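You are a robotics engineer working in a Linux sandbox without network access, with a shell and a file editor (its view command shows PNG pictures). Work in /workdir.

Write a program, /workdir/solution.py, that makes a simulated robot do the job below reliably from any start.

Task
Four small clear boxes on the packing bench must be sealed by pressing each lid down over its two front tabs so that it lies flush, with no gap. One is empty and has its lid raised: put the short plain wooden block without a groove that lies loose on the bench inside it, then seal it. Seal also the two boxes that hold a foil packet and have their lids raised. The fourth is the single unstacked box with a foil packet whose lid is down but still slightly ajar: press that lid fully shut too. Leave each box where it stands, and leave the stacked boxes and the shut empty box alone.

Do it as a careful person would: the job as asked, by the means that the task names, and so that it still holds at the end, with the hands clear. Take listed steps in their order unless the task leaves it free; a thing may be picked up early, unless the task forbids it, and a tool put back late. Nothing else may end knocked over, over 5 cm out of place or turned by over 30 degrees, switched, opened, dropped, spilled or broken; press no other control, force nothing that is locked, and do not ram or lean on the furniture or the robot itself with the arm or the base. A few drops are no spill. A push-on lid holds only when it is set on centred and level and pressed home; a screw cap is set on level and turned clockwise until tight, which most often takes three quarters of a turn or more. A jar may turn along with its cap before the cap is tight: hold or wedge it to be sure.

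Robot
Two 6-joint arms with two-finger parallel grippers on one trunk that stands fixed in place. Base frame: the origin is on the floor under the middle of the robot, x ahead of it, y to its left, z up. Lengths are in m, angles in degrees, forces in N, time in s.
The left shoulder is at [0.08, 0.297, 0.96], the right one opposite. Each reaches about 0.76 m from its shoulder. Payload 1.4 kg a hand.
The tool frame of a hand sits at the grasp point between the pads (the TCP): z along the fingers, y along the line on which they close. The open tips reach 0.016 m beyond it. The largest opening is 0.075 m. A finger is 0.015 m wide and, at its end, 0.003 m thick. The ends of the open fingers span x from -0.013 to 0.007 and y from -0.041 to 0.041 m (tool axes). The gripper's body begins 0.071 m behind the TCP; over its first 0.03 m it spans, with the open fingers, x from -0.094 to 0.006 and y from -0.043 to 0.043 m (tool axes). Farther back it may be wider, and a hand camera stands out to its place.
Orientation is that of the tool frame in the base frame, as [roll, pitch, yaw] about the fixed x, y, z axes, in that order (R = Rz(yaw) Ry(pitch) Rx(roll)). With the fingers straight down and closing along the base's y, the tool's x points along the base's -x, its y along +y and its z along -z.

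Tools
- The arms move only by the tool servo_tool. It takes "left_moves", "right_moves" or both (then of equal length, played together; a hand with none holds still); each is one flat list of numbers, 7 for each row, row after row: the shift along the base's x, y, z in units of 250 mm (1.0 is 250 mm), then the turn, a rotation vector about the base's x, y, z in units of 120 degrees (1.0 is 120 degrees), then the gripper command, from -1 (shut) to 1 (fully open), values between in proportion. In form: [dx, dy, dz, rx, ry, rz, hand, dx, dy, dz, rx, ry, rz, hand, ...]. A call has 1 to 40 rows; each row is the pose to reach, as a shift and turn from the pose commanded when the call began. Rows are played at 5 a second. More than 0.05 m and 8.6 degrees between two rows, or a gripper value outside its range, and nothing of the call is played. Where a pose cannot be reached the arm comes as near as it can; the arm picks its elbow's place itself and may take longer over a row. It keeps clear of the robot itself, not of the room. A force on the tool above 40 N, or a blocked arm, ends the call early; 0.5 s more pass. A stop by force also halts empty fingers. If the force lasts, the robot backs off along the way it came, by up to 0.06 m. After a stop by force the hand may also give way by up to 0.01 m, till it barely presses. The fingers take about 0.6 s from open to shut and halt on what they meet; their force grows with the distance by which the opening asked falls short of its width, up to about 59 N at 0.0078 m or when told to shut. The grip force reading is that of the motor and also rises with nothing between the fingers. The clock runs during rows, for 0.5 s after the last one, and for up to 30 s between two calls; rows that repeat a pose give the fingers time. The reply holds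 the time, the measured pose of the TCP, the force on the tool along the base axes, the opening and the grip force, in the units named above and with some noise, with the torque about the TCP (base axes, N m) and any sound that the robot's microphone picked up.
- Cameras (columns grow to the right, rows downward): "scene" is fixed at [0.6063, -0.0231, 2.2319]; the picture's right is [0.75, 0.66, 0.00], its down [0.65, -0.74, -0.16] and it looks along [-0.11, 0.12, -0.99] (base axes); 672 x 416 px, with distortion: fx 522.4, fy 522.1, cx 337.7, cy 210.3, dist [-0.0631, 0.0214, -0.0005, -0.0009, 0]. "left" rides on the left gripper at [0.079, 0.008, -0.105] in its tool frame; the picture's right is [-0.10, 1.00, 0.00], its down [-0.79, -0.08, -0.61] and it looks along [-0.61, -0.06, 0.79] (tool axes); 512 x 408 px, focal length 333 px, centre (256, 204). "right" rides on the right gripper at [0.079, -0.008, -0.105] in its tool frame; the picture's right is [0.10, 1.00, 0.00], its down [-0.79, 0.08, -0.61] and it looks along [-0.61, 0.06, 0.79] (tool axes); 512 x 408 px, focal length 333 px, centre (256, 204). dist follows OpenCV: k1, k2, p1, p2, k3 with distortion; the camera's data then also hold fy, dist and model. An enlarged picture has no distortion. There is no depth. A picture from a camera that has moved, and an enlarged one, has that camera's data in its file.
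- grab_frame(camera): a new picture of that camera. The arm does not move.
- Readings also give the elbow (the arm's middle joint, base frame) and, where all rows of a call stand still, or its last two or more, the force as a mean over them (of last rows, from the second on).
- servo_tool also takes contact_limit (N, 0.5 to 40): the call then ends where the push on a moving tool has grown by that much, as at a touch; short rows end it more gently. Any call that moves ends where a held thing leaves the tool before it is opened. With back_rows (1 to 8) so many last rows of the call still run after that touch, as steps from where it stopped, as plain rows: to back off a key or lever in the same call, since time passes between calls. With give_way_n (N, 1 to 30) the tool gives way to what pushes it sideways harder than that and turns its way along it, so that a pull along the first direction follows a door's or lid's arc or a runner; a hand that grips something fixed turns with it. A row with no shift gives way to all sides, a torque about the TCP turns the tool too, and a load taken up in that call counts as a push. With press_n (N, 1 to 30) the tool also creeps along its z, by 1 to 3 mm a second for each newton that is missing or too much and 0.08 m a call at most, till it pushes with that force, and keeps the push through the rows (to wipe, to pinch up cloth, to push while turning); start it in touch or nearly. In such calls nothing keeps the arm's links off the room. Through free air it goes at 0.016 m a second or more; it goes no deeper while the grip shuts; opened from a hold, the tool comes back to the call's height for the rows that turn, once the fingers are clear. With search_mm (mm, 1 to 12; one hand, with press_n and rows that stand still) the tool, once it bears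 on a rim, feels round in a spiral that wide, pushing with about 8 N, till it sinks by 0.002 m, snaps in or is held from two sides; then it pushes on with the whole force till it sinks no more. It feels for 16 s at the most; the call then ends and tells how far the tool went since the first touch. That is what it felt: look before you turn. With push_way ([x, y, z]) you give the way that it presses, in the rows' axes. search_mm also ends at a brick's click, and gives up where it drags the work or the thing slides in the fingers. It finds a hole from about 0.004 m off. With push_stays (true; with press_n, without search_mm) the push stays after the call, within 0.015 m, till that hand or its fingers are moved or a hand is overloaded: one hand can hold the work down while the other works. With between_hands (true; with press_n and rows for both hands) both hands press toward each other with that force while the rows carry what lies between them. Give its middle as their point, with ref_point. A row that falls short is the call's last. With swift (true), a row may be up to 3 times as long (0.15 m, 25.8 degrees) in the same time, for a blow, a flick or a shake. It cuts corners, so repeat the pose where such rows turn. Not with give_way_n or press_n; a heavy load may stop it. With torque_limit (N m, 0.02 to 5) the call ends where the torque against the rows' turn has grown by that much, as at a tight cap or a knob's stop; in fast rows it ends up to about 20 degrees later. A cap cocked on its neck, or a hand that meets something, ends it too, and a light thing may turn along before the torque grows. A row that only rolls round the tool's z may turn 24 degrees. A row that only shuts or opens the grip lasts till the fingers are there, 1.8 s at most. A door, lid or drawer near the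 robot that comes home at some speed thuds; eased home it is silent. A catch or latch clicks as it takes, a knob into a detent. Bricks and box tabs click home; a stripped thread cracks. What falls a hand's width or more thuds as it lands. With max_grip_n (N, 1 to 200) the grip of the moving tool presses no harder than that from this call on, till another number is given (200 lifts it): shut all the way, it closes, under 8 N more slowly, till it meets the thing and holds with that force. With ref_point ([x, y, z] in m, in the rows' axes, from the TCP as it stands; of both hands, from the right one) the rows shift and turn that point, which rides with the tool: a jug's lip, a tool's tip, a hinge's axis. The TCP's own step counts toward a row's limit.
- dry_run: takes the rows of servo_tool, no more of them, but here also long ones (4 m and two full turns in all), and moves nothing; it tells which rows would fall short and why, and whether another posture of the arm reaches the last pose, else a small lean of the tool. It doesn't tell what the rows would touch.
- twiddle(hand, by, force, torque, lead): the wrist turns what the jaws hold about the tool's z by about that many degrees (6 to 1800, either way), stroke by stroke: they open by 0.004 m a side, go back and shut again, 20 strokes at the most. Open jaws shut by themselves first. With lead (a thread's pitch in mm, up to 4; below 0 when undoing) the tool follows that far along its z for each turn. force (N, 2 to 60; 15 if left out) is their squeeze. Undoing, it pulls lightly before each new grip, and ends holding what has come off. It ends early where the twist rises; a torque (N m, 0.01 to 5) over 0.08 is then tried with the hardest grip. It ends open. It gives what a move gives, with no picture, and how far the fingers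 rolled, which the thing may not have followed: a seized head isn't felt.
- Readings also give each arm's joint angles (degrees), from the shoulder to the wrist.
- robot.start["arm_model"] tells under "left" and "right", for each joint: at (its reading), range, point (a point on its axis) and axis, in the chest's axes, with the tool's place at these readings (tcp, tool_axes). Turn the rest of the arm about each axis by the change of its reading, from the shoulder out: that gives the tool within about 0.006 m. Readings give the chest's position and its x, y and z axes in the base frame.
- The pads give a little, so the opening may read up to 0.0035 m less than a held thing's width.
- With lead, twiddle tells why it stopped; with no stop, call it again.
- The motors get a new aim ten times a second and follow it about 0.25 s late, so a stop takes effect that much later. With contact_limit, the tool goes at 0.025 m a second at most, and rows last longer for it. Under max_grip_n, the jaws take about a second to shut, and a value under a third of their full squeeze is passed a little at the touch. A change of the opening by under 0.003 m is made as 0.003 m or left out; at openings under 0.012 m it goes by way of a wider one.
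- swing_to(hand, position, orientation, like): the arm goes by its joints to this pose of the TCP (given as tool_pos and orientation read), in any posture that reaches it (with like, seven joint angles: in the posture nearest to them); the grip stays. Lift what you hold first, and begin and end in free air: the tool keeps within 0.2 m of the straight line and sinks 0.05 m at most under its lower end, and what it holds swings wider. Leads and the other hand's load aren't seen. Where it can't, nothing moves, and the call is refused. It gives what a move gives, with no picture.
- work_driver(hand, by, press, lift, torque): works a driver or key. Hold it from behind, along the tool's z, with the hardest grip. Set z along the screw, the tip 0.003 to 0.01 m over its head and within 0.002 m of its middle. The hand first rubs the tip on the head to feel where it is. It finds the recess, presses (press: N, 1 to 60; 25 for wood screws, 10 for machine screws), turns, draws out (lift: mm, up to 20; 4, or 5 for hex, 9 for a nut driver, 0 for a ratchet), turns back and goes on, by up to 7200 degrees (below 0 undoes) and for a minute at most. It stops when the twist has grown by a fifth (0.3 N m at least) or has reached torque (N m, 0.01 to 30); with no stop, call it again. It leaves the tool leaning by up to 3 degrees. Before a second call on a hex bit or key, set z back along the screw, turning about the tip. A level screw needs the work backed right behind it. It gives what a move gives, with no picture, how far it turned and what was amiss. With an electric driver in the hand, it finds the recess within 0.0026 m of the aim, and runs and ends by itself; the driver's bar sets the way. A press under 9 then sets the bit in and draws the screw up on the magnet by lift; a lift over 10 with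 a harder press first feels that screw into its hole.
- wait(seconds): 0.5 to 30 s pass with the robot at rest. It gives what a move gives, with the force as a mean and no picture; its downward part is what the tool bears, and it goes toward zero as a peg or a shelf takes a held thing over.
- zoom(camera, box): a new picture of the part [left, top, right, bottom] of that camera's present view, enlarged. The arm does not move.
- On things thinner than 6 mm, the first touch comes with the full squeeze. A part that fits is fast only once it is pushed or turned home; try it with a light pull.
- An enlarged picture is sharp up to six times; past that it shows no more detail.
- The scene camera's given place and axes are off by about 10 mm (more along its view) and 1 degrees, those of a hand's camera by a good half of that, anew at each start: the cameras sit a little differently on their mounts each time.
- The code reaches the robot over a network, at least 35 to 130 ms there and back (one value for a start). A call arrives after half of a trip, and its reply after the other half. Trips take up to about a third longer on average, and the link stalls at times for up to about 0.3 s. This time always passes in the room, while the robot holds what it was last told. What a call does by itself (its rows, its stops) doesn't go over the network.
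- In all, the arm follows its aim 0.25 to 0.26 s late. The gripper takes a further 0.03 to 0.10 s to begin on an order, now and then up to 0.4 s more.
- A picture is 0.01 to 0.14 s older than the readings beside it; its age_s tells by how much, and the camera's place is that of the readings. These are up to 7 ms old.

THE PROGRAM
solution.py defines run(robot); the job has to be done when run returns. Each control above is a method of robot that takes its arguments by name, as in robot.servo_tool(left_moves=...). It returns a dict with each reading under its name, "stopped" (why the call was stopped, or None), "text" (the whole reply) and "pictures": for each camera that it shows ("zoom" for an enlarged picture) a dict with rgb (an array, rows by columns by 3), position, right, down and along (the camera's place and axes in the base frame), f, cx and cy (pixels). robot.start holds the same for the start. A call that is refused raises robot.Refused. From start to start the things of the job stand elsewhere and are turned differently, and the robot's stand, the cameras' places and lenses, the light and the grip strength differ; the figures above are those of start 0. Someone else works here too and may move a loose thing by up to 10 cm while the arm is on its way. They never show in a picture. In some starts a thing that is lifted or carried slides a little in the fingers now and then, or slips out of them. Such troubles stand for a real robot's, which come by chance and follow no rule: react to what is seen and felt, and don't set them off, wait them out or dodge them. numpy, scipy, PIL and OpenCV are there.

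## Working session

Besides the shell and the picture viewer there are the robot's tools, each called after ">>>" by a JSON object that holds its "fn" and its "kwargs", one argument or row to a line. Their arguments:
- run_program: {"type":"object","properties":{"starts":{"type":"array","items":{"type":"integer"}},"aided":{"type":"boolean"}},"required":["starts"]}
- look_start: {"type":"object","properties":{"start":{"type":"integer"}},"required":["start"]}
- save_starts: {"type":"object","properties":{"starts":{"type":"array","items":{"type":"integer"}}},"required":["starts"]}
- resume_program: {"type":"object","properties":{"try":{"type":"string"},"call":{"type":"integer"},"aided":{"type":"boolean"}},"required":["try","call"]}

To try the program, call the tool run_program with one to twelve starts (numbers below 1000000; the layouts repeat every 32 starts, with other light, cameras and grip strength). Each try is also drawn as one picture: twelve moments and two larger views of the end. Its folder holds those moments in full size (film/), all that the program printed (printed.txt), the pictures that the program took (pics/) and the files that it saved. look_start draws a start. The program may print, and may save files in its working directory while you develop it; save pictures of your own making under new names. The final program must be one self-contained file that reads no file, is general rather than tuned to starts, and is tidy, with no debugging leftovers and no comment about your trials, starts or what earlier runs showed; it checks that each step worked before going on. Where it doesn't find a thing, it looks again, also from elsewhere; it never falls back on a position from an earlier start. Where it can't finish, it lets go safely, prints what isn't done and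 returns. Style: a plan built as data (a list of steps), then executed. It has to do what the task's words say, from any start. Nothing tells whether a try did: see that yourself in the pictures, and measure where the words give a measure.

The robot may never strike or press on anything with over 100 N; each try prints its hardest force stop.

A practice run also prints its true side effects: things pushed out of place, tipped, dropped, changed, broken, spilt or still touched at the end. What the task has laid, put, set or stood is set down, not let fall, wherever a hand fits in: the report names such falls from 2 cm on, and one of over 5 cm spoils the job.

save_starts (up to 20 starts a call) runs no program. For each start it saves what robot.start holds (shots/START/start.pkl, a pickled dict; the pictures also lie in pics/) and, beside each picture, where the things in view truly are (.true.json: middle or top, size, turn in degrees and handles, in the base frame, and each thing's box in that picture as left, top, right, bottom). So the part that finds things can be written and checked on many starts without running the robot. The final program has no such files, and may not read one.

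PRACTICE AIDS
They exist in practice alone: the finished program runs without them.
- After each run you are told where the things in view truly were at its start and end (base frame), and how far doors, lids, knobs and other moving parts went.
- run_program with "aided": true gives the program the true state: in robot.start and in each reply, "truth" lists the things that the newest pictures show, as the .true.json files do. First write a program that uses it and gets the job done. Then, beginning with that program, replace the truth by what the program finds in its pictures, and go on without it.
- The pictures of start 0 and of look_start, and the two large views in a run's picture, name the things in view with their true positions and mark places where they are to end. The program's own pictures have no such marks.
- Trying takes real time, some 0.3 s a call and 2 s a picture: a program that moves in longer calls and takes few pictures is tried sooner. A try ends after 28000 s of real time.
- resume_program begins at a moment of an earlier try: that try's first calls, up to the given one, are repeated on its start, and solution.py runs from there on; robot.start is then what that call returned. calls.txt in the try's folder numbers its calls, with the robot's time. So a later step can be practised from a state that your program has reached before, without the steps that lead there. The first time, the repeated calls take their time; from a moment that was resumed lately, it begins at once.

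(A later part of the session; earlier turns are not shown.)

View /workdir/pics/m0.png

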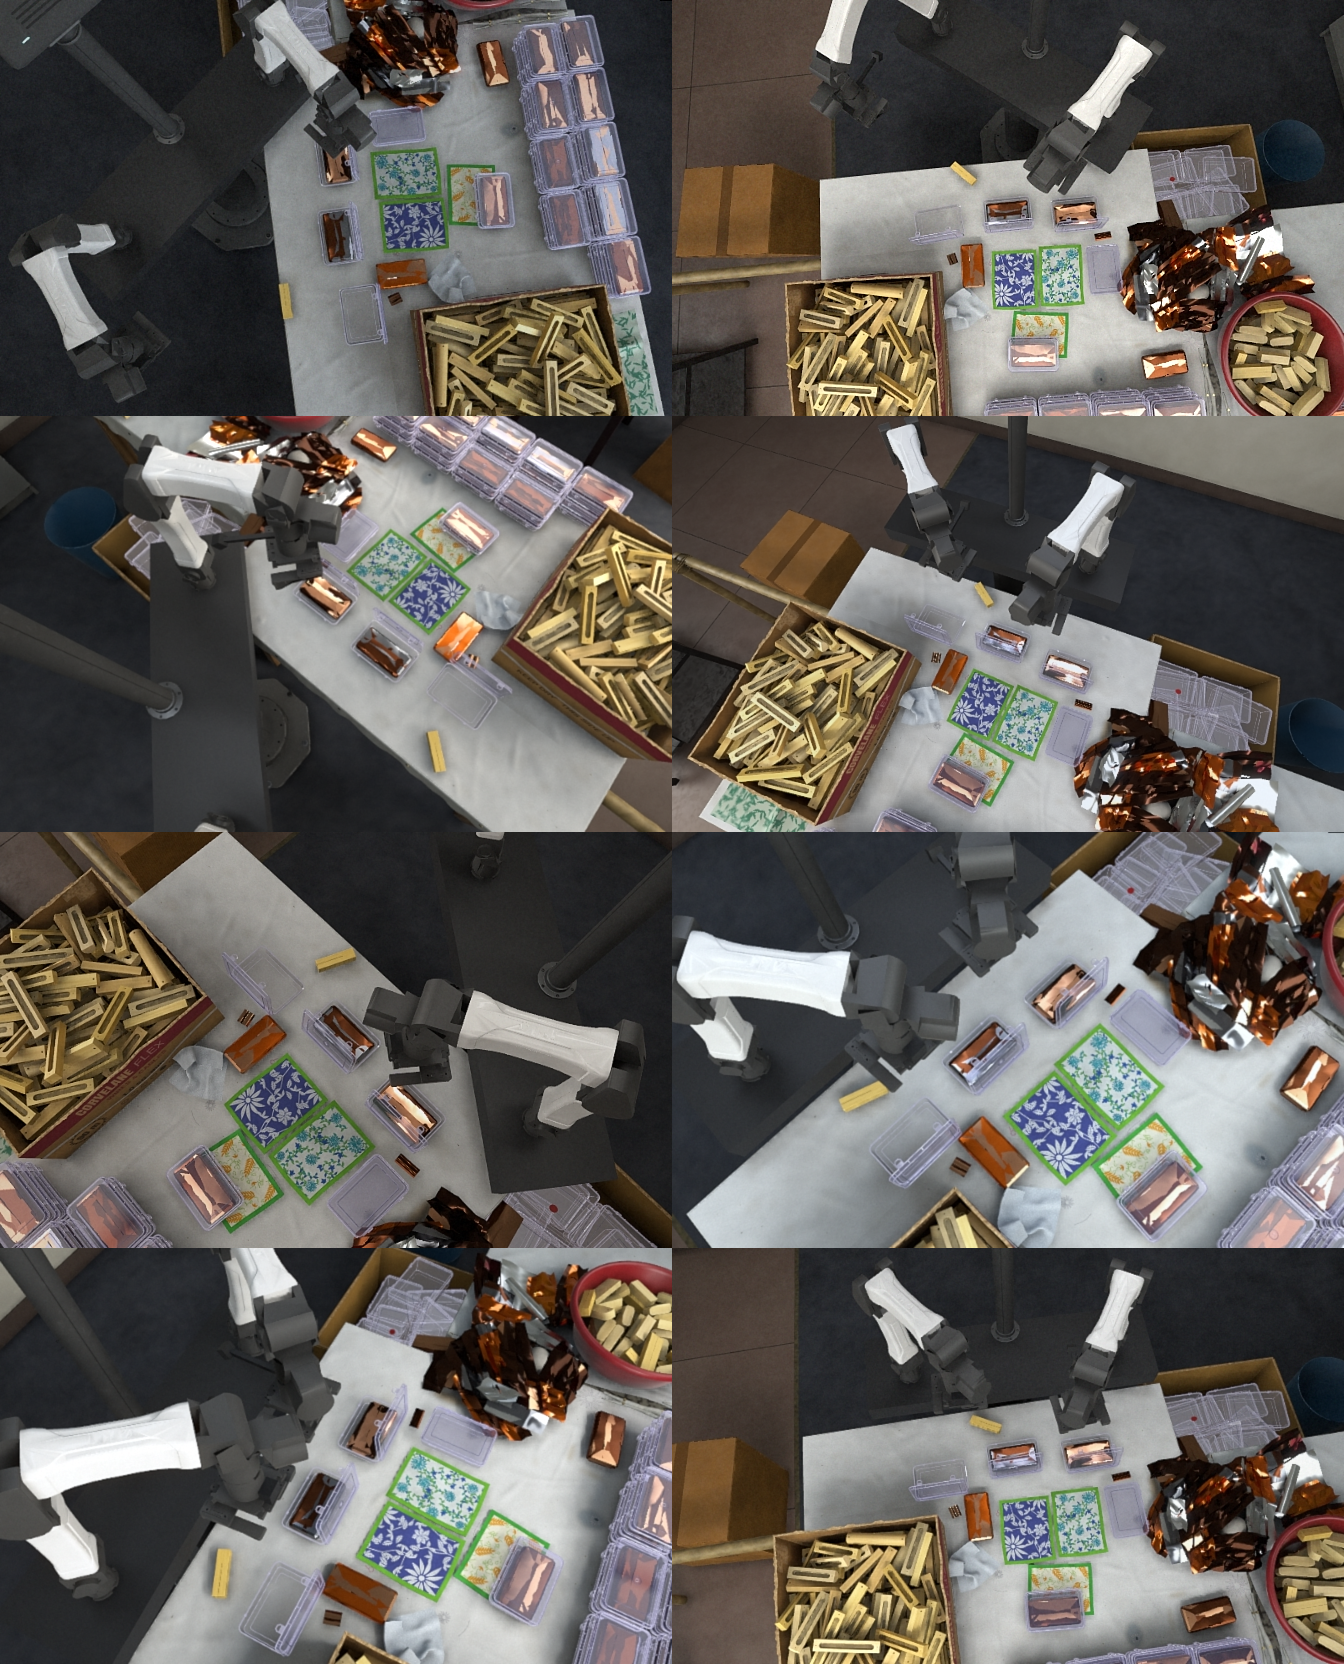

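View /workdir/pics/m1.png

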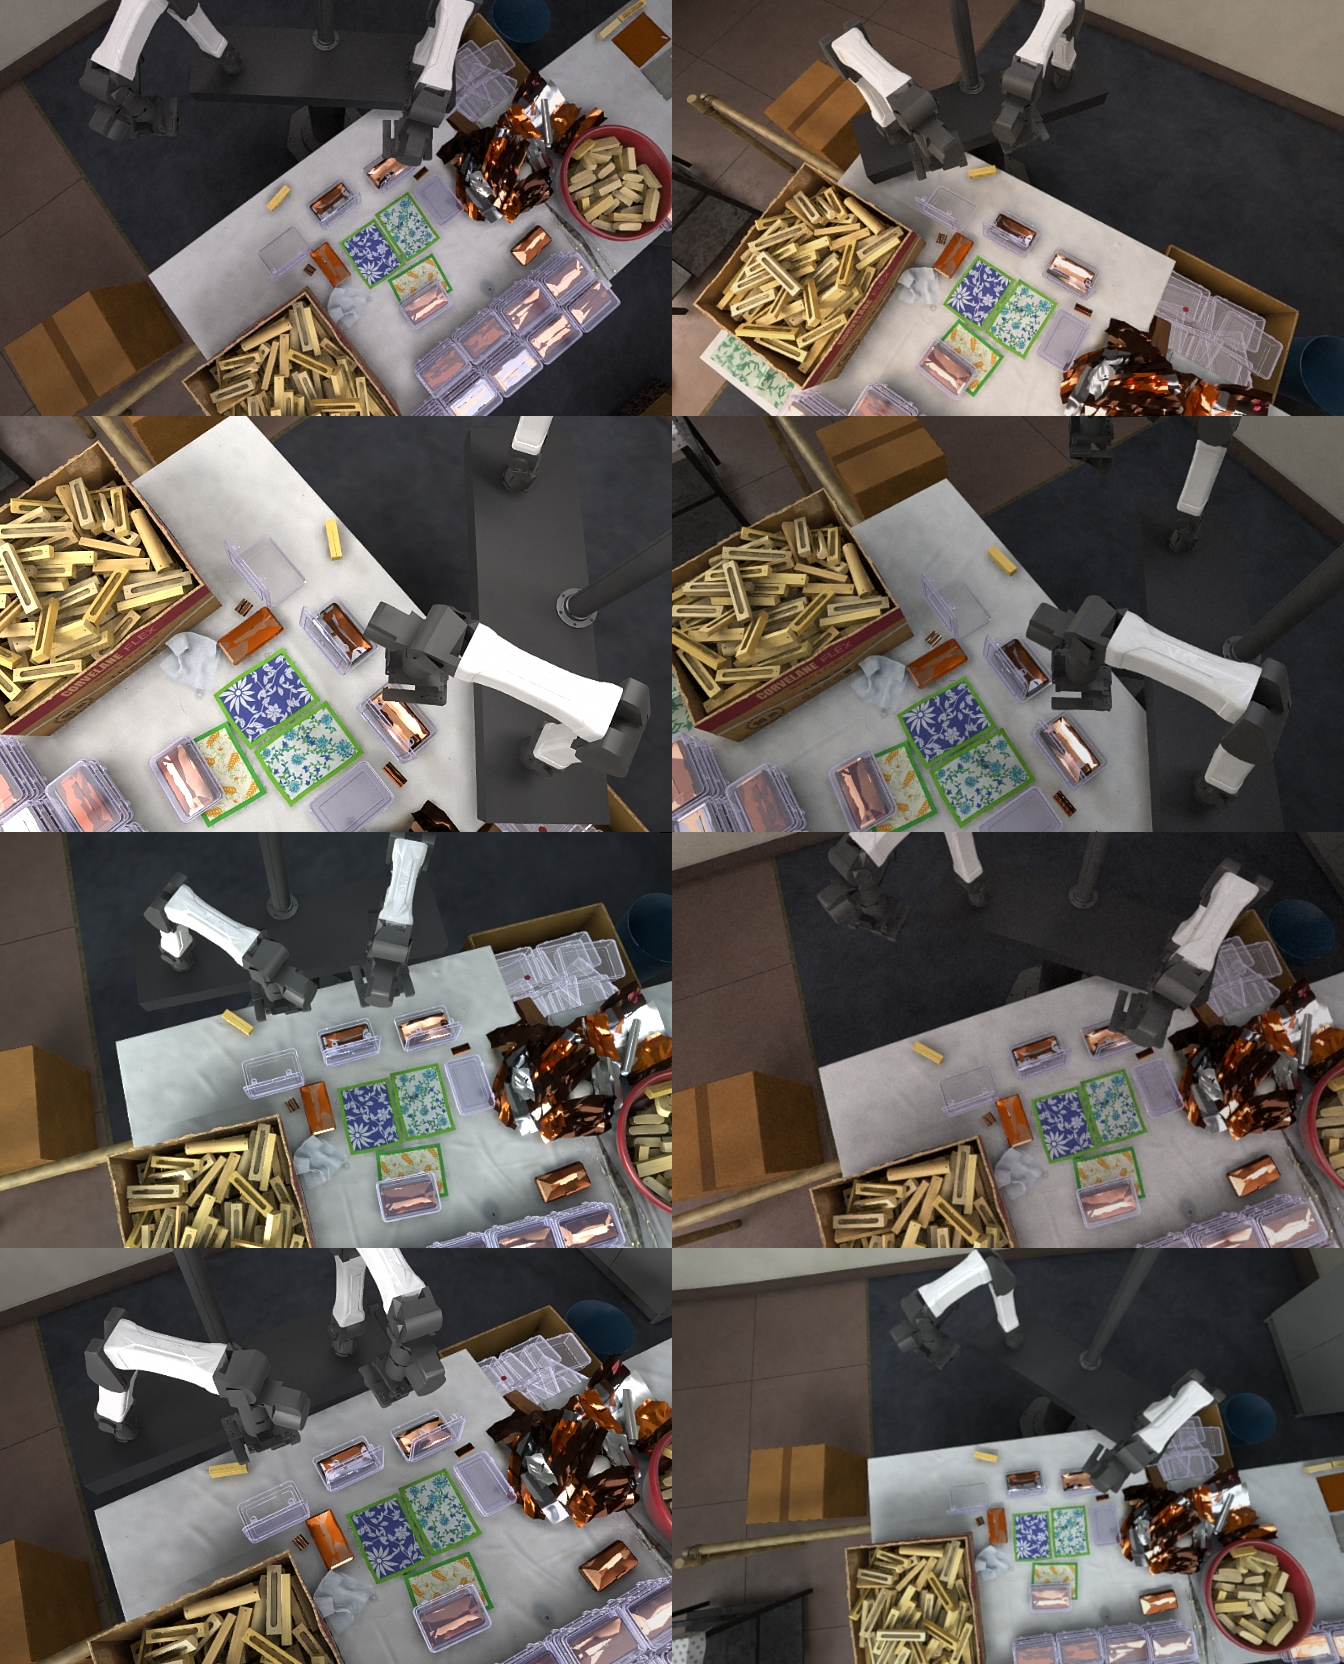

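```bash
cd /workdir; cat > tab2.py <<'E'
import json,sys,pickle,numpy as np
np.set_printoptions(precision=3,suppress=True,linewidth=200)
def things(s):
    out={}
    for c in ['scene','left','right']:
        for t in json.load(open(f'shots/{s}/pics/000_{c}.true.json'))['things']:
            k=t['name']+('#top' if 'top' in t else '')
            out.setdefault(k,t)
    return out
if __name__=='__main__':
  for s in range(32):
    T=things(s)
    A=np.array(T['top box of the fourth front stack from the left li']['pivot'][:2]);B=np.array(T['top box of the third front stack from the left lid']['pivot'][:2])
    C=np.array(T['single packed box lid']['pivot'][:2]);E=np.array(T['reserve clear box lid']['pivot'][:2])
    blk=T['highest block of the red basin']
    ang=lambda t: np.degrees(np.arctan2(t['axis'][1],t['axis'][0]))-90
    # bench frame from B->C
    th=np.arctan2(*(C-B)[::-1])-np.radians(5.0-0.9)
    R=np.array([[np.cos(th),np.sin(th)],[-np.sin(th),np.cos(th)]])
    f=lambda p:R@(np.array(p[:2])-B)
    st=pickle.load(open(f'shots/{s}/start.pkl','rb'))
    sc=st['pictures']['scene']
    print(s,'th %.1f'%np.degrees(th),'B',B,'|A',f(A),'C',f(C),'E',f(E),'Eang %.0f'%(ang(T['reserve clear box lid'])-np.degrees(th)),'Bang %.0f'%(ang(T['top box of the third front stack from the left lid'])-np.degrees(th)),'blk',f(blk['centre']),'robot',f([0,0]),'z',T['single packed box lid']['pivot'][2], 'f',sc['f'],sc['rgb'].shape[:2],'camz %.2f'%sc['position'][2])
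  print()
  for s in range(32):
    T=things(s)
    o=[]
    for n in ['top box of the fourth front stack from the left li','top box of the third front stack from the left lid','reserve clear box lid','single packed box lid','highest block of the red basin']:
        p=np.array(T[n].get('pivot',T[n].get('centre'))[:2])
        o.append('%s L%.2f R%.2f'%(p,np.linalg.norm(p-[.06,.3]),np.linalg.norm(p-[.06,-.3])))
    st=pickle.load(open(f'shots/{s}/start.pkl','rb'))
    print(s,' | '.join(o),st['chest position'][2])
E
python3 tab2.py
```

```text
0 th 49.4 B [0.523 0.132] |A [0.02 0.22] C [0.441 0.032] E [ 0.03  -0.221] Eang 0 Bang 0 blk [-0.221 -0.156] robot [-0.44   0.312] z 0.79 f 522.4 (416, 672) camz 2.23
1 th 39.5 B [0.495 0.259] |A [0.021 0.22 ] C [0.442 0.032] E [ 0.01  -0.219] Eang 5 Bang -0 blk [-0.201 -0.132] robot [-0.547  0.115] z 0.79 f 334.9 (416, 672) camz 1.88
2 th 41.0 B [0.533 0.091] |A [0.02 0.22] C [0.442 0.032] E [ 0.03 -0.22] Eang -0 Bang -0 blk [-0.17 -0.25] robot [-0.462  0.281] z 0.79 f 420.9 (416, 672) camz 1.84
3 th -0.1 B [0.44 0.12] |A [0.021 0.22 ] C [0.442 0.032] E [ 0.02  -0.228] Eang -2 Bang 0 blk [-0.19  -0.131] robot [-0.44  -0.121] z 0.79 f 316.2 (416, 672) camz 1.75
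4 th 38.5 B [0.477 0.087] |A [0.021 0.22 ] C [0.442 0.032] E [ 0.029 -0.22 ] Eang -0 Bang -0 blk [-0.174 -0.148] robot [-0.427  0.229] z 0.79 f 489.4 (416, 672) camz 1.86
5 th -0.2 B [0.393 0.039] |A [0.02 0.22] C [0.442 0.032] E [ 0.029 -0.22 ] Eang -0 Bang -0 blk [-0.164 -0.232] robot [-0.393 -0.04 ] z 0.79 f 519.2 (416, 672) camz 1.78
6 th -2.8 B [0.402 0.023] |A [0.021 0.22 ] C [0.442 0.032] E [ 0.03 -0.22] Eang -0 Bang -0 blk [-0.161 -0.214] robot [-0.4   -0.043] z 0.79 f 489.0 (416, 672) camz 1.76
7 th 1.1 B [ 0.393 -0.029] |A [0.02 0.22] C [0.443 0.032] E [ 0.03  -0.221] Eang 0 Bang 0 blk [-0.174 -0.067] robot [-0.392  0.036] z 0.79 f 470.2 (416, 672) camz 2.08
8 th 40.4 B [0.53  0.081] |A [0.02 0.22] C [0.442 0.032] E [ 0.029 -0.22 ] Eang 0 Bang 0 blk [-0.174 -0.13 ] robot [-0.456  0.281] z 0.79 f 335.5 (416, 672) camz 1.88
9 th -51.7 B [ 0.52  -0.102] |A [0.02 0.22] C [0.442 0.032] E [ 0.03 -0.22] Eang -0 Bang -0 blk [-0.189 -0.199] robot [-0.403 -0.345] z 0.79 f 327.2 (416, 672) camz 1.81
10 th 40.9 B [0.489 0.087] |A [0.021 0.22 ] C [0.443 0.032] E [ 0.03 -0.22] Eang -0 Bang -0 blk [-0.185 -0.19 ] robot [-0.427  0.254] z 0.79 f 505.2 (416, 672) camz 1.87
11 th 39.3 B [0.495 0.067] |A [0.021 0.22 ] C [0.442 0.032] E [ 0.029 -0.22 ] Eang -0 Bang -0 blk [-0.195 -0.278] robot [-0.426  0.261] z 0.79 f 460.1 (416, 672) camz 1.81
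12 th 3.6 B [0.415 0.103] |A [0.02 0.22] C [0.442 0.032] E [ 0.029 -0.22 ] Eang -0 Bang -0 blk [-0.192 -0.281] robot [-0.421 -0.077] z 0.79 f 522.4 (416, 672) camz 2.16
13 th 39.0 B [0.492 0.055] |A [0.021 0.22 ] C [0.442 0.032] E [ 0.03  -0.219] Eang -0 Bang -0 blk [-0.165 -0.3  ] robot [-0.417  0.267] z 0.79 f 377.1 (416, 672) camz 1.85
14 th 1.6 B [0.398 0.173] |A [0.02 0.22] C [0.442 0.032] E [ 0.03 -0.22] Eang 0 Bang 0 blk [-0.177 -0.279] robot [-0.403 -0.162] z 0.79 f 420.2 (416, 672) camz 1.80
15 th 42.7 B [0.541 0.093] |A [0.02  0.221] C [0.442 0.032] E [ 0.029 -0.22 ] Eang -0 Bang -0 blk [-0.174 -0.137] robot [-0.461  0.299] z 0.79 f 279.0 (416, 672) camz 1.89
16 th 5.8 B [0.395 0.085] |A [0.019 0.219] C [0.441 0.032] E [ 0.03 -0.22] Eang -0 Bang -0 blk [-0.13  -0.255] robot [-0.402 -0.045] z 0.79 f 522.4 (416, 672) camz 2.12
17 th -2.8 B [0.375 0.043] |A [0.02  0.219] C [0.442 0.032] E [ 0.03  -0.221] Eang -0 Bang -0 blk [-0.142 -0.267] robot [-0.372 -0.061] z 0.79 f 350.8 (416, 672) camz 1.78
18 th 38.5 B [0.54  0.045] |A [0.02  0.219] C [0.442 0.032] E [ 0.029 -0.22 ] Eang -0 Bang -0 blk [-0.142 -0.162] robot [-0.451  0.301] z 0.79 f 406.5 (416, 672) camz 1.82
19 th 38.5 B [0.475 0.051] |A [0.02  0.219] C [0.442 0.032] E [ 0.029 -0.22 ] Eang -0 Bang -0 blk [-0.123 -0.18 ] robot [-0.403  0.256] z 0.79 f 391.0 (416, 672) camz 1.82
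20 th 38.2 B [0.494 0.243] |A [0.019 0.22 ] C [0.441 0.032] E [ 0.029 -0.22 ] Eang -0 Bang -0 blk [-0.175 -0.303] robot [-0.538  0.115] z 0.79 f 414.3 (416, 672) camz 1.83
21 th -0.3 B [ 0.43  -0.176] |A [0.021 0.22 ] C [0.442 0.032] E [ 0.03 -0.22] Eang -0 Bang -0 blk [-0.18 -0.1 ] robot [-0.431  0.173] z 0.79 f 335.2 (416, 672) camz 1.75
22 th -1.6 B [0.381 0.063] |A [0.021 0.22 ] C [0.442 0.032] E [ 0.029 -0.22 ] Eang -0 Bang -0 blk [-0.163 -0.318] robot [-0.379 -0.074] z 0.79 f 522.4 (416, 672) camz 2.15
23 th 2.0 B [0.427 0.158] |A [0.02 0.22] C [0.441 0.032] E [ 0.029 -0.22 ] Eang -0 Bang -0 blk [-0.14  -0.263] robot [-0.432 -0.143] z 0.79 f 299.4 (416, 672) camz 1.84
24 th -6.7 B [0.384 0.076] |A [0.021 0.22 ] C [0.442 0.032] E [ 0.013 -0.198] Eang -8 Bang -0 blk [-0.15  -0.085] robot [-0.373 -0.12 ] z 0.79 f 482.0 (416, 672) camz 2.12
25 th -3.6 B [0.373 0.067] |A [0.02 0.22] C [0.442 0.032] E [ 0.03  -0.221] Eang 0 Bang 0 blk [-0.141 -0.155] robot [-0.368 -0.09 ] z 0.79 f 327.8 (416, 672) camz 1.74
26 th 42.0 B [0.485 0.089] |A [0.02 0.22] C [0.442 0.032] E [ 0.029 -0.22 ] Eang -0 Bang -0 blk [-0.214 -0.238] robot [-0.42   0.258] z 0.79 f 374.4 (416, 672) camz 1.83
27 th -2.0 B [0.41  0.054] |A [0.02 0.22] C [0.441 0.032] E [ 0.029 -0.22 ] Eang -0 Bang -0 blk [-0.169 -0.165] robot [-0.408 -0.068] z 0.79 f 522.4 (416, 672) camz 2.11
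28 th 0.9 B [0.378 0.023] |A [0.021 0.22 ] C [0.443 0.032] E [ 0.029 -0.22 ] Eang -0 Bang -0 blk [-0.179 -0.092] robot [-0.378 -0.017] z 0.79 f 456.6 (416, 672) camz 2.07
29 th -6.7 B [0.364 0.04 ] |A [0.021 0.22 ] C [0.442 0.032] E [ 0.03 -0.22] Eang -0 Bang -0 blk [-0.122 -0.204] robot [-0.357 -0.082] z 0.79 f 470.9 (416, 672) camz 1.77
30 th 44.4 B [0.539 0.132] |A [0.021 0.22 ] C [0.442 0.032] E [ 0.011 -0.212] Eang -7 Bang -0 blk [-0.196 -0.084] robot [-0.478  0.283] z 0.79 f 489.2 (416, 672) camz 1.86
31 th -39.0 B [ 0.481 -0.07 ] |A [0.021 0.22 ] C [0.443 0.032] E [ 0.03 -0.22] Eang 0 Bang 0 blk [-0.193 -0.083] robot [-0.418 -0.248] z 0.79 f 425.2 (416, 672) camz 1.74

0 [0.369 0.29 ] L0.31 R0.67 | [0.523 0.132] L0.49 R0.63 | [0.71  0.011] L0.71 R0.72 | [0.786 0.488] L0.75 R1.07 | [ 0.498 -0.137] L0.62 R0.47 0.96
1 [0.371 0.442] L0.34 R0.80 | [0.495 0.259] L0.44 R0.71 | [0.642 0.096] L0.62 R0.70 | [0.816 0.565] L0.80 R1.15 | [0.424 0.029] L0.45 R0.49 0.9601
2 [0.404 0.27 ] L0.35 R0.67 | [0.533 0.091] L0.52 R0.61 | [ 0.7   -0.056] L0.73 R0.68 | [0.846 0.405] L0.79 R1.06 | [ 0.569 -0.209] L0.72 R0.52 0.9598
3 [0.461 0.34 ] L0.40 R0.76 | [0.44 0.12] L0.42 R0.57 | [ 0.46  -0.108] L0.57 R0.44 | [0.882 0.151] L0.84 R0.94 | [ 0.25  -0.011] L0.36 R0.35 0.96
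4 [0.356 0.272] L0.30 R0.64 | [0.477 0.087] L0.47 R0.57 | [ 0.637 -0.067] L0.68 R0.62 | [0.803 0.387] L0.75 R1.01 | [ 0.433 -0.137] L0.57 R0.41 0.96
5 [0.414 0.259] L0.36 R0.66 | [0.393 0.039] L0.42 R0.48 | [ 0.421 -0.181] L0.60 R0.38 | [0.835 0.069] L0.81 R0.86 | [ 0.228 -0.192] L0.52 R0.20 0.9601
6 [0.434 0.242] L0.38 R0.66 | [0.402 0.023] L0.44 R0.47 | [ 0.421 -0.198] L0.62 R0.38 | [0.845 0.033] L0.83 R0.85 | [ 0.231 -0.183] L0.51 R0.21 0.9598
7 [0.409 0.191] L0.37 R0.60 | [ 0.393 -0.029] L0.47 R0.43 | [ 0.427 -0.249] L0.66 R0.37 | [0.835 0.011] L0.83 R0.84 | [ 0.22  -0.099] L0.43 R0.26 0.96
8 [0.403 0.262] L0.35 R0.66 | [0.53  0.081] L0.52 R0.61 | [ 0.695 -0.068] L0.73 R0.68 | [0.846 0.391] L0.79 R1.05 | [ 0.482 -0.131] L0.60 R0.45 0.9601
9 [0.705 0.019] L0.70 R0.72 | [ 0.52  -0.102] L0.61 R0.50 | [ 0.366 -0.262] L0.64 R0.31 | [ 0.819 -0.429] L1.05 R0.77 | [ 0.247 -0.077] L0.42 R0.29 0.9601
10 [0.361 0.267] L0.30 R0.64 | [0.489 0.087] L0.48 R0.58 | [ 0.656 -0.06 ] L0.70 R0.64 | [0.803 0.401] L0.75 R1.02 | [ 0.474 -0.178] L0.63 R0.43 0.9601
11 [0.372 0.25 ] L0.32 R0.63 | [0.495 0.067] L0.49 R0.57 | [ 0.657 -0.085] L0.71 R0.63 | [0.817 0.371] L0.76 R1.01 | [ 0.52  -0.271] L0.73 R0.46 0.9601
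12 [0.421 0.324] L0.36 R0.72 | [0.415 0.103] L0.41 R0.54 | [ 0.458 -0.115] L0.58 R0.44 | [0.854 0.162] L0.81 R0.92 | [ 0.241 -0.189] L0.52 R0.21 0.96
13 [0.37  0.239] L0.32 R0.62 | [0.492 0.055] L0.50 R0.56 | [ 0.653 -0.097] L0.71 R0.63 | [0.816 0.358] L0.76 R1.00 | [ 0.553 -0.282] L0.76 R0.49 0.96
14 [0.412 0.393] L0.36 R0.78 | [0.398 0.173] L0.36 R0.58 | [ 0.434 -0.046] L0.51 R0.45 | [0.839 0.217] L0.78 R0.93 | [ 0.229 -0.111] L0.44 R0.25 0.9599
15 [0.406 0.269] L0.35 R0.67 | [0.541 0.093] L0.52 R0.62 | [ 0.712 -0.049] L0.74 R0.70 | [0.844 0.416] L0.79 R1.06 | [ 0.506 -0.126] L0.62 R0.48 0.9599
16 [0.392 0.305] L0.33 R0.69 | [0.395 0.085] L0.40 R0.51 | [ 0.447 -0.131] L0.58 R0.42 | [0.831 0.161] L0.78 R0.90 | [ 0.291 -0.182] L0.53 R0.26 0.9601
17 [0.406 0.261] L0.35 R0.66 | [0.375 0.043] L0.41 R0.47 | [ 0.394 -0.179] L0.58 R0.36 | [0.818 0.053] L0.80 R0.84 | [ 0.22  -0.217] L0.54 R0.18 0.9599
18 [0.419 0.229] L0.37 R0.64 | [0.54  0.045] L0.54 R0.59 | [ 0.7   -0.109] L0.76 R0.67 | [0.866 0.345] L0.81 R1.03 | [ 0.53 -0.17] L0.66 R0.49 0.9601
19 [0.354 0.235] L0.30 R0.61 | [0.475 0.051] L0.48 R0.54 | [ 0.635 -0.103] L0.70 R0.61 | [0.801 0.351] L0.74 R0.99 | [ 0.491 -0.166] L0.63 R0.45 0.9599
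20 [0.373 0.428] L0.34 R0.79 | [0.494 0.243] L0.44 R0.70 | [0.653 0.088] L0.63 R0.71 | [0.821 0.541] L0.80 R1.13 | [ 0.544 -0.103] L0.63 R0.52 0.9599
21 [0.452 0.044] L0.47 R0.52 | [ 0.43  -0.176] L0.60 R0.39 | [ 0.459 -0.396] L0.80 R0.41 | [ 0.872 -0.147] L0.93 R0.83 | [ 0.249 -0.275] L0.61 R0.19 0.9598
22 [0.408 0.282] L0.35 R0.68 | [0.381 0.063] L0.40 R0.48 | [ 0.404 -0.158] L0.57 R0.37 | [0.824 0.082] L0.79 R0.85 | [ 0.209 -0.25 ] L0.57 R0.16 0.96
23 [0.439 0.379] L0.39 R0.78 | [0.427 0.158] L0.39 R0.59 | [ 0.464 -0.061] L0.54 R0.47 | [0.867 0.205] L0.81 R0.95 | [ 0.296 -0.11 ] L0.47 R0.30 0.9599
24 [0.43  0.292] L0.37 R0.70 | [0.384 0.076] L0.39 R0.50 | [ 0.374 -0.122] L0.53 R0.36 | [0.827 0.056] L0.80 R0.85 | [0.225 0.009] L0.33 R0.35 0.9599
25 [0.407 0.285] L0.35 R0.68 | [0.373 0.067] L0.39 R0.48 | [ 0.389 -0.155] L0.56 R0.36 | [0.816 0.071] L0.79 R0.84 | [ 0.223 -0.079] L0.41 R0.27 0.9601
26 [0.353 0.266] L0.29 R0.64 | [0.485 0.089] L0.47 R0.58 | [ 0.654 -0.055] L0.69 R0.64 | [0.792 0.408] L0.74 R1.02 | [ 0.485 -0.231] L0.68 R0.43 0.9601
27 [0.438 0.273] L0.38 R0.69 | [0.41  0.054] L0.43 R0.50 | [ 0.431 -0.167] L0.60 R0.39 | [0.852 0.07 ] L0.82 R0.87 | [ 0.235 -0.105] L0.44 R0.26 0.9599
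28 [0.395 0.243] L0.34 R0.64 | [0.378 0.023] L0.42 R0.45 | [ 0.411 -0.196] L0.61 R0.37 | [0.82  0.062] L0.80 R0.84 | [ 0.201 -0.072] L0.40 R0.27 0.96
29 [0.41  0.256] L0.35 R0.66 | [0.364 0.04 ] L0.40 R0.46 | [ 0.368 -0.182] L0.57 R0.33 | [0.807 0.02 ] L0.80 R0.81 | [ 0.219 -0.148] L0.48 R0.22 0.9599
30 [0.4   0.304] L0.34 R0.69 | [0.539 0.132] L0.51 R0.65 | [ 0.695 -0.012] L0.71 R0.70 | [0.833 0.464] L0.79 R1.09 | [ 0.458 -0.065] L0.54 R0.46 0.9601
31 [0.636 0.088] L0.61 R0.69 | [ 0.481 -0.07 ] L0.56 R0.48 | [ 0.366 -0.26 ] L0.64 R0.31 | [ 0.845 -0.324] L1.00 R0.79 | [ 0.279 -0.013] L0.38 R0.36 0.9602
```

```bash
cd /workdir; cat > solution.py <<'E'
import numpy as np, pickle
def run(robot):
    st=robot.start
    print([k for k in st])
    T={}
    for t in st['truth'] if isinstance(st['truth'],list) else st['truth']['things']:
        print(t)
        T[t['name']]=t
    sc=st['pictures']['scene']
    for n in ['reserve clear box lid','top box of the third front stack from the left lid','single packed box lid']:
        b=T[n]['box']; cx=(b[0]+b[2])/2; cy=(b[1]+b[3])/2
        r=robot.zoom(camera='scene',box=[int(cx-70),int(cy-55),int(cx+70),int(cy+55)])
        print({k:(v.shape if k=='rgb' else v) for k,v in r['pictures']['zoom'].items()}, [k for k in r], r['text'][:300])
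    r=robot.zoom(camera='scene',box=[100,50,500,380])
    print({k:(v.shape if k=='rgb' else v) for k,v in r['pictures']['zoom'].items()})
    r=robot.servo_tool(left_moves=[0,0,0.1,0,0,0,1])
    print(r['text'], list(r['pictures']))
    r=robot.dry_run(left_moves=[2.0,0,-0.7,0,0,0,1])
    print({k:v for k,v in r.items() if k not in('truth',)})
    r=robot.wait(seconds=1)
    print(r['text'])
E
```

```text
(no output)
```

>>> {"fn": "run_program", "kwargs": {
  "starts": [6],
  "aided": true
}}

```text
start 6: the program crashed; ended at 0 s after 0 calls; force stops 0; side effects: none; picture: runs/003_start6/film.png
truly, at the start (base frame, m): highest block of the red basin middle [0.231, -0.183, 0.771], turned 112.0 degrees; reserve clear box top [0.369, -0.195, 0.763], turned -93.0 degrees; reserve clear box lid middle [0.422, -0.198, 0.841], turned to 85.0 degrees (shut 0.0, open 175.0); top box of the fourth front stack from the left li middle [0.431, 0.242, 0.841], turned to 80.0 degrees (shut 0.0, open 175.0); top box of the third front stack from the left lid middle [0.399, 0.023, 0.841], turned to 80.0 degrees (shut 0.0, open 175.0); single packed box lid middle [0.793, 0.04, 0.801], turned to 3.8 degrees (shut 0.0, open 175.0); boxed foil packet middle [0.348, 0.026, 0.775], turned -93.0 degrees; top box of the third front stack from the left middle [0.348, 0.026, 0.773], turned -93.0 degrees; reserve clear box middle [0.367, -0.195, 0.773], turned -93.0 degrees; boxed foil packet middle [0.385, 0.244, 0.775], turned -93.0 degrees; top box of the fourth front stack from the left middle [0.38, 0.245, 0.773], turned -93.0 degrees; square foil scrap middle [0.469, -0.173, 0.763], its own corners [[0.482, -0.155, 0.76], [0.449, -0.163, 0.76],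 [0.455, -0.19, 0.764], [0.488, -0.183, 0.765]], 100% lying open; loose foil packet middle [0.499, -0.109, 0.771], turned -4.0 degrees; half-round grooved block middle [0.577, -0.277, 0.9], turned 154.0 degrees; grooved block middle [0.591, -0.249, 0.869], turned -5.0 degrees; blue flowered mat middle [0.563, 0.018, 0.762], its own corners [[0.479, 0.101, 0.762], [0.463, -0.043, 0.762], [0.646, -0.064, 0.762], [0.662, 0.08, 0.762]], 100% lying open
truly, at the end (base frame, m): highest block of the red basin middle [0.231, -0.183, 0.771], turned 112.0 degrees; reserve clear box top [0.369, -0.195, 0.763], turned -93.0 degrees; reserve clear box lid middle [0.422, -0.198, 0.841], turned to 85.0 degrees (shut 0.0, open 175.0); top box of the fourth front stack from the left li middle [0.431, 0.242, 0.841], turned to 80.0 degrees (shut 0.0, open 175.0); top box of the third front stack from the left lid middle [0.399, 0.023, 0.841], turned to 80.0 degrees (shut 0.0, open 175.0); single packed box lid middle [0.793, 0.04, 0.801], turned to 3.8 degrees (shut 0.0, open 175.0); boxed foil packet middle [0.348, 0.026, 0.775], turned -93.0 degrees; top box of the third front stack from the left middle [0.348, 0.026, 0.773], turned -93.0 degrees; reserve clear box middle [0.367, -0.195, 0.773], turned -93.0 degrees; boxed foil packet middle [0.385, 0.244, 0.775], turned -93.0 degrees; top box of the fourth front stack from the left middle [0.38, 0.245, 0.773], turned -93.0 degrees; square foil scrap middle [0.469, -0.173, 0.763], its own corners [[0.482, -0.155, 0.76], [0.449, -0.163, 0.76], [0.455, -0.19, 0.764], [0.488, -0.183, 0.765]], 100% lying open; loose foil packet middle [0.499, -0.109, 0.771], turned -4.0 degrees; half-round grooved block middle [0.577, -0.277, 0.9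], turned 154.0 degrees; grooved block middle [0.591, -0.249, 0.869], turned -5.0 degrees; blue flowered mat middle [0.563, 0.018, 0.762], its own corners [[0.479, 0.101, 0.762], [0.463, -0.043, 0.762], [0.646, -0.064, 0.762], [0.662, 0.08, 0.762]], 100% lying open
truly, parts that move: reserve clear box lid turns from 0 (shut) to 175 (open) degrees: 85 at the start, 85 to 85 on the way, 85 at the end; top box of the fourth front stack from the left li turns from 0 (shut) to 175 (open) degrees: 80 at the start, 80 to 80 on the way, 80 at the end; top box of the third front stack from the left lid turns from 0 (shut) to 175 (open) degrees: 80 at the start, 80 to 80 on the way, 80 at the end; single packed box lid turns from 0 (shut) to 175 (open) degrees: 3.8 at the start, 3.8 to 3.8 on the way, 3.8 at the end
 'shut_open': [0.0, 175.0]}
{'name': 'single packed box lid', 'centre': [0.793, 0.04, 0.801], 'handles': [[0.743, 0.047, 0.802]], 'moves': 'turns', 'axis': [0.14, 0.99, 0.0], 'pivot': [0.845, 0.033, 0.79], 'now': 3.8, 'shut_open': [0.0, 175.0]}
{'name': 'boxed foil packet', 'centre': [0.348, 0.026, 0.775], 'size': [0.136, 0.074, 0.023], 'yaw': -93.0, 'tilt': 0, 'foot_top_z': [0.764, 0.787]}
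{'name': 'top box of the third front stack from the left', 'centre': [0.348, 0.026, 0.773], 'size': [0.151, 0.104, 0.027], 'yaw': -93.0, 'tilt': 0, 'foot_top_z': [0.76, 0.787]}
{'name': 'reserve clear box', 'centre': [0.367, -0.195, 0.773], 'size': [0.151, 0.104, 0.027], 'yaw': -93.0, 'tilt': 0, 'foot_top_z': [0.76, 0.787]}
{'name': 'boxed foil packet', 'centre': [0.385, 0.244, 0.775], 'size': [0.136, 0.074, 0.023], 'yaw': -93.0, 'tilt': 0, 'foot_top_z': [0.764, 0.787]}
{'name': 'top box of the fourth front stack from the left', 'centre': [0.38, 0.245, 0.773], 'size': [0.151, 0.104, 0.027], 'yaw': -93.0, 'tilt': 0, 'foot_top_z': [0.76, 0.787]}
{'name': 'square foil scrap', 'centre': [0.469, -0.173, 0.763], 'corners': [[0.488, -0.183, 0.765], [0.482, -0.155, 0.76], [0.449, -0.163, 0.76], [0.455, -0.19, 0.764]], 'top_z': 0.766, 'own_corners': [[0.482, -0.155, 0.76], [0.449, -0.163, 0.76], [0.455, -0.19, 0.764], [0.488, -0.183, 0.765]], 'lies_open': 1.0}
{'name': 'loose foil packet', 'centre': [0.499, -0.109, 0.771], 'size': [0.136, 0.074, 0.023], 'yaw': -4.0, 'tilt': 0, 'foot_top_z': [0.76, 0.783]}
{'name': 'half-round grooved block', 'centre': [0.577, -0.277, 0.9], 'size': [0.135, 0.029, 0.018], 'yaw': 154.0, 'tilt': 5, 'foot_top_z': [0.885, 0.914]}
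{'name': 'grooved block', 'centre': [0.591, -0.249, 0.869], 'size': [0.135, 0.026, 0.018], 'yaw': -5.0, 'tilt': 90, 'foot_top_z': [0.856, 0.882]}
{'name': 'blue flowered mat', 'centre': [0.563, 0.018, 0.762], 'corners': [[0.662, 0.08, 0.762], [0.479, 0.101, 0.762], [0.463, -0.043, 0.762], [0.646, -0.064, 0.762]], 'top_z': 0.762, 'own_corners': [[0.479, 0.101, 0.762], [0.463, -0.043, 0.762], [0.646, -0.064, 0.762], [0.662, 0.08, 0.762]], 'lies_open': 1.0}
Traceback (most recent call last):
  File "solution.py", line 11, in run
    b=T[n]['box']; cx=(b[0]+b[2])/2; cy=(b[1]+b[3])/2
      ~~~~^^^^^^^
KeyError: 'box'
```

>>> {"fn": "run_program", "kwargs": {
  "starts": [6],
  "aided": true
}}

```text
start 6: the program ran to its end; ended at 1 s after 6 calls; force stops 0; side effects: none; picture: runs/004_start6/film.png
truly, at the start (base frame, m): highest block of the red basin middle [0.231, -0.183, 0.771], turned 112.0 degrees; reserve clear box top [0.369, -0.195, 0.763], turned -93.0 degrees; reserve clear box lid middle [0.422, -0.198, 0.841], turned to 85.0 degrees (shut 0.0, open 175.0); top box of the fourth front stack from the left li middle [0.431, 0.242, 0.841], turned to 80.0 degrees (shut 0.0, open 175.0); top box of the third front stack from the left lid middle [0.399, 0.023, 0.841], turned to 80.0 degrees (shut 0.0, open 175.0); single packed box lid middle [0.793, 0.04, 0.801], turned to 3.8 degrees (shut 0.0, open 175.0); boxed foil packet middle [0.348, 0.026, 0.775], turned -93.0 degrees; top box of the third front stack from the left middle [0.348, 0.026, 0.773], turned -93.0 degrees; reserve clear box middle [0.367, -0.195, 0.773], turned -93.0 degrees; boxed foil packet middle [0.385, 0.244, 0.775], turned -93.0 degrees; top box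 of the fourth front stack from the left middle [0.38, 0.245, 0.773], turned -93.0 degrees; square foil scrap middle [0.469, -0.173, 0.763], its own corners [[0.482, -0.155, 0.76], [0.449, -0.163, 0.76], [0.455, -0.19, 0.764], [0.488, -0.183, 0.765]], 100% lying open; loose foil packet middle [0.499, -0.109, 0.771], turned -4.0 degrees; half-round grooved block middle [0.577, -0.277, 0.9], turned 154.0 degrees; grooved block middle [0.591, -0.249, 0.869], turned -5.0 degrees; blue flowered mat middle [0.563, 0.018, 0.762], its own corners [[0.479, 0.101, 0.762], [0.463, -0.043, 0.762], [0.646, -0.064, 0.762], [0.662, 0.08, 0.762]], 100% lying open
truly, at the end (base frame, m): highest block of the red basin middle [0.231, -0.183, 0.771], turned 112.0 degrees; reserve clear box top [0.369, -0.195, 0.763], turned -93.0 degrees; reserve clear box lid middle [0.422, -0.198, 0.841], turned to 85.0 degrees (shut 0.0, open 175.0); top box of the fourth front stack from the left li middle [0.431, 0.242, 0.841], turned to 80.0 degrees (shut 0.0, open 175.0); top box of the third front stack from the left lid middle [0.399, 0.023, 0.841], turned to 80.0 degrees (shut 0.0, open 175.0); single packed box lid middle [0.793, 0.04, 0.801], turned to 3.8 degrees (shut 0.0, open 175.0); boxed foil packet middle [0.348, 0.026, 0.775], turned -93.0 degrees; reserve clear box middle [0.367, -0.195, 0.773], turned -93.0 degrees; top box of the third front stack from the left middle [0.348, 0.026, 0.773], turned -93.0 degrees; boxed foil packet middle [0.385, 0.244, 0.775], turned -93.0 degrees; square foil scrap middle [0.469, -0.173, 0.763], its own corners [[0.482, -0.155, 0.76], [0.449, -0.163, 0.76], [0.455, -0.19, 0.764], [0.488, -0.183, 0.765]], 100% lying open; top box of the fourth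 front stack from the left middle [0.38, 0.245, 0.773], turned -93.0 degrees; loose foil packet middle [0.499, -0.109, 0.771], turned -4.0 degrees; half-round grooved block middle [0.577, -0.277, 0.9], turned 154.0 degrees; grooved block middle [0.591, -0.249, 0.869], turned -5.0 degrees; half-round grooved block middle [0.572, -0.307, 0.882], turned 143.0 degrees
truly, parts that move: reserve clear box lid turns from 0 (shut) to 175 (open) degrees: 85 at the start, 85 to 85 on the way, 85 at the end; top box of the fourth front stack from the left li turns from 0 (shut) to 175 (open) degrees: 80 at the start, 80 to 80 on the way, 80 at the end; top box of the third front stack from the left lid turns from 0 (shut) to 175 (open) degrees: 80 at the start, 80 to 80 on the way, 80 at the end; single packed box lid turns from 0 (shut) to 175 (open) degrees: 3.8 at the start, 3.8 to 3.8 on the way, 3.8 at the end
{'position': array([ 0.5369, -0.309 ,  1.7571]), 'right': array([0.9139, 0.406 , 0.    ]), 'down': array([ 0.3622, -0.8151, -0.4522]), 'along': array([-0.1836,  0.4133, -0.8919]), 'f': 1821.9, 'cx': 511.9, 'cy': -361.5, 'age_s': 0.021, 'rgb': (416, 672, 3)}
{'position': array([ 0.5369, -0.309 ,  1.7571]), 'right': array([0.9139, 0.406 , 0.    ]), 'down': array([ 0.3622, -0.8151, -0.4522]), 'along': array([-0.1836,  0.4133, -0.8919]), 'f': 1841.4, 'cx': 372.5, 'cy': 35.1, 'age_s': 0.035, 'rgb': (416, 672, 3)}
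{'position': array([ 0.5369, -0.309 ,  1.7571]), 'right': array([0.9139, 0.406 , 0.    ]), 'down': array([ 0.3622, -0.8151, -0.4522]), 'along': array([-0.1836,  0.4133, -0.8919]), 'f': 1789.5, 'cx': -309.2, 'cy': -242.0, 'age_s': 0.039, 'rgb': (416, 672, 3)}
['stopped', 'text', '3.66 times; it has an f, cx and cy of its own', 'truth', 'pictures'] 3.66 times; it has an f, cx and cy of its own
{'position': array([ 0.5369, -0.309 ,  1.7571]), 'right': array([0.9139, 0.406 , 0.    ]), 'down': array([ 0.3622, -0.8151, -0.4522]), 'along': array([-0.1836,  0.4133, -0.8919]), 'f': 604.2, 'cx': 383.8, 'cy': 201.7, 'age_s': 0.042, 'rgb': (416, 672, 3)}
t: 1.0
left_tool_pos: [0.2582, 0.0891, 1.0284]
left_orientation: [-179.9, 0.6, 179.8]
left_force: [0.3, 1.2, -0.3]
left_ft_torque: [-0.05, -0.07, 0.01]
left_width: 0.0749
left_grip_force: 0.1
left_joint angles: [41.2, 11.4, 0.0, 80.9, 87.3, 90.3, 41.0]
left_elbow: [0.1139, 0.2521, 1.2189]
right_tool_pos: [0.2562, -0.097, 1.0019]
right_orientation: [-179.8, 0.4, -179.9]
right_force: [0.6, 0.5, -0.2]
right_ft_torque: [0.0, 0.0, 0.02]
right_width: 0.0749
right_grip_force: 0.2
right_joint angles: [40.4, 9.3, 0.0, 89.5, 81.1, 90.4, 40.3]
right_elbow: [0.1081, -0.259, 1.2211]
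left joints allow a turn about the tool's z of: [30.0, -70.0]
chest position: [0.0001, -0.0, 0.9598]
chest axes: [[1.0, 0.0, 0.0], [0.0, 1.0, 0.0], [0.0, 0.0, 1.0]] []
{'stopped': None, 'text': 'left hand would fall short: row 1 (row 1: joint 4 at its end (1 is at the shoulder); short by 0.385 m and 0.0 degrees; no clear posture reaches the last pose from here)', 'left hand would fall short': 'row 1 (row 1: joint 4 at its end (1 is at the shoulder); short by 0.385 m and 0.0 degrees; no clear posture reaches the last pose from here)', 'pictures': {}}
```

```bash
cd /workdir; ls -R runs/004_start6 | head -50; cat runs/004_start6/calls.txt; python3 - <<'E'
from PIL import Image
import glob
fs=sorted(glob.glob('/workdir/runs/004_start6/pics/*zoom*.png'))
print(fs)
W=Image.new('RGB',(672*2,416*2))
for i,f in enumerate(fs[:4]): W.paste(Image.open(f),((i%2)*672,(i//2)*416))
W.save('/workdir/pics/z.png')
E
```

```text
runs/004_start6:
calls.txt
film
film.png
pics
printed.txt
solution.py

runs/004_start6/film:
00_0s.png
01_0s.png
02_0s.png
03_0s.png
04_0s.png
05_0s.png
06_1s.png
07_1s.png
08_1s.png
09_1s.png
10_1s.png
11_1s.png

runs/004_start6/pics:
000_left.json
000_left.png
000_right.json
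000_right.png
000_scene.json
000_scene.png
001_zoom.json
001_zoom.png
002_zoom.json
002_zoom.png
003_zoom.json
003_zoom.png
004_zoom.json
004_zoom.png
1 0.1 s zoom
2 0.1 s zoom
3 0.2 s zoom
4 0.3 s zoom
5 1.0 s servo_tool
6 1.1 s dry_run
['/workdir/runs/004_start6/pics/001_zoom.png', '/workdir/runs/004_start6/pics/002_zoom.png', '/workdir/runs/004_start6/pics/003_zoom.png', '/workdir/runs/004_start6/pics/004_zoom.png']
```

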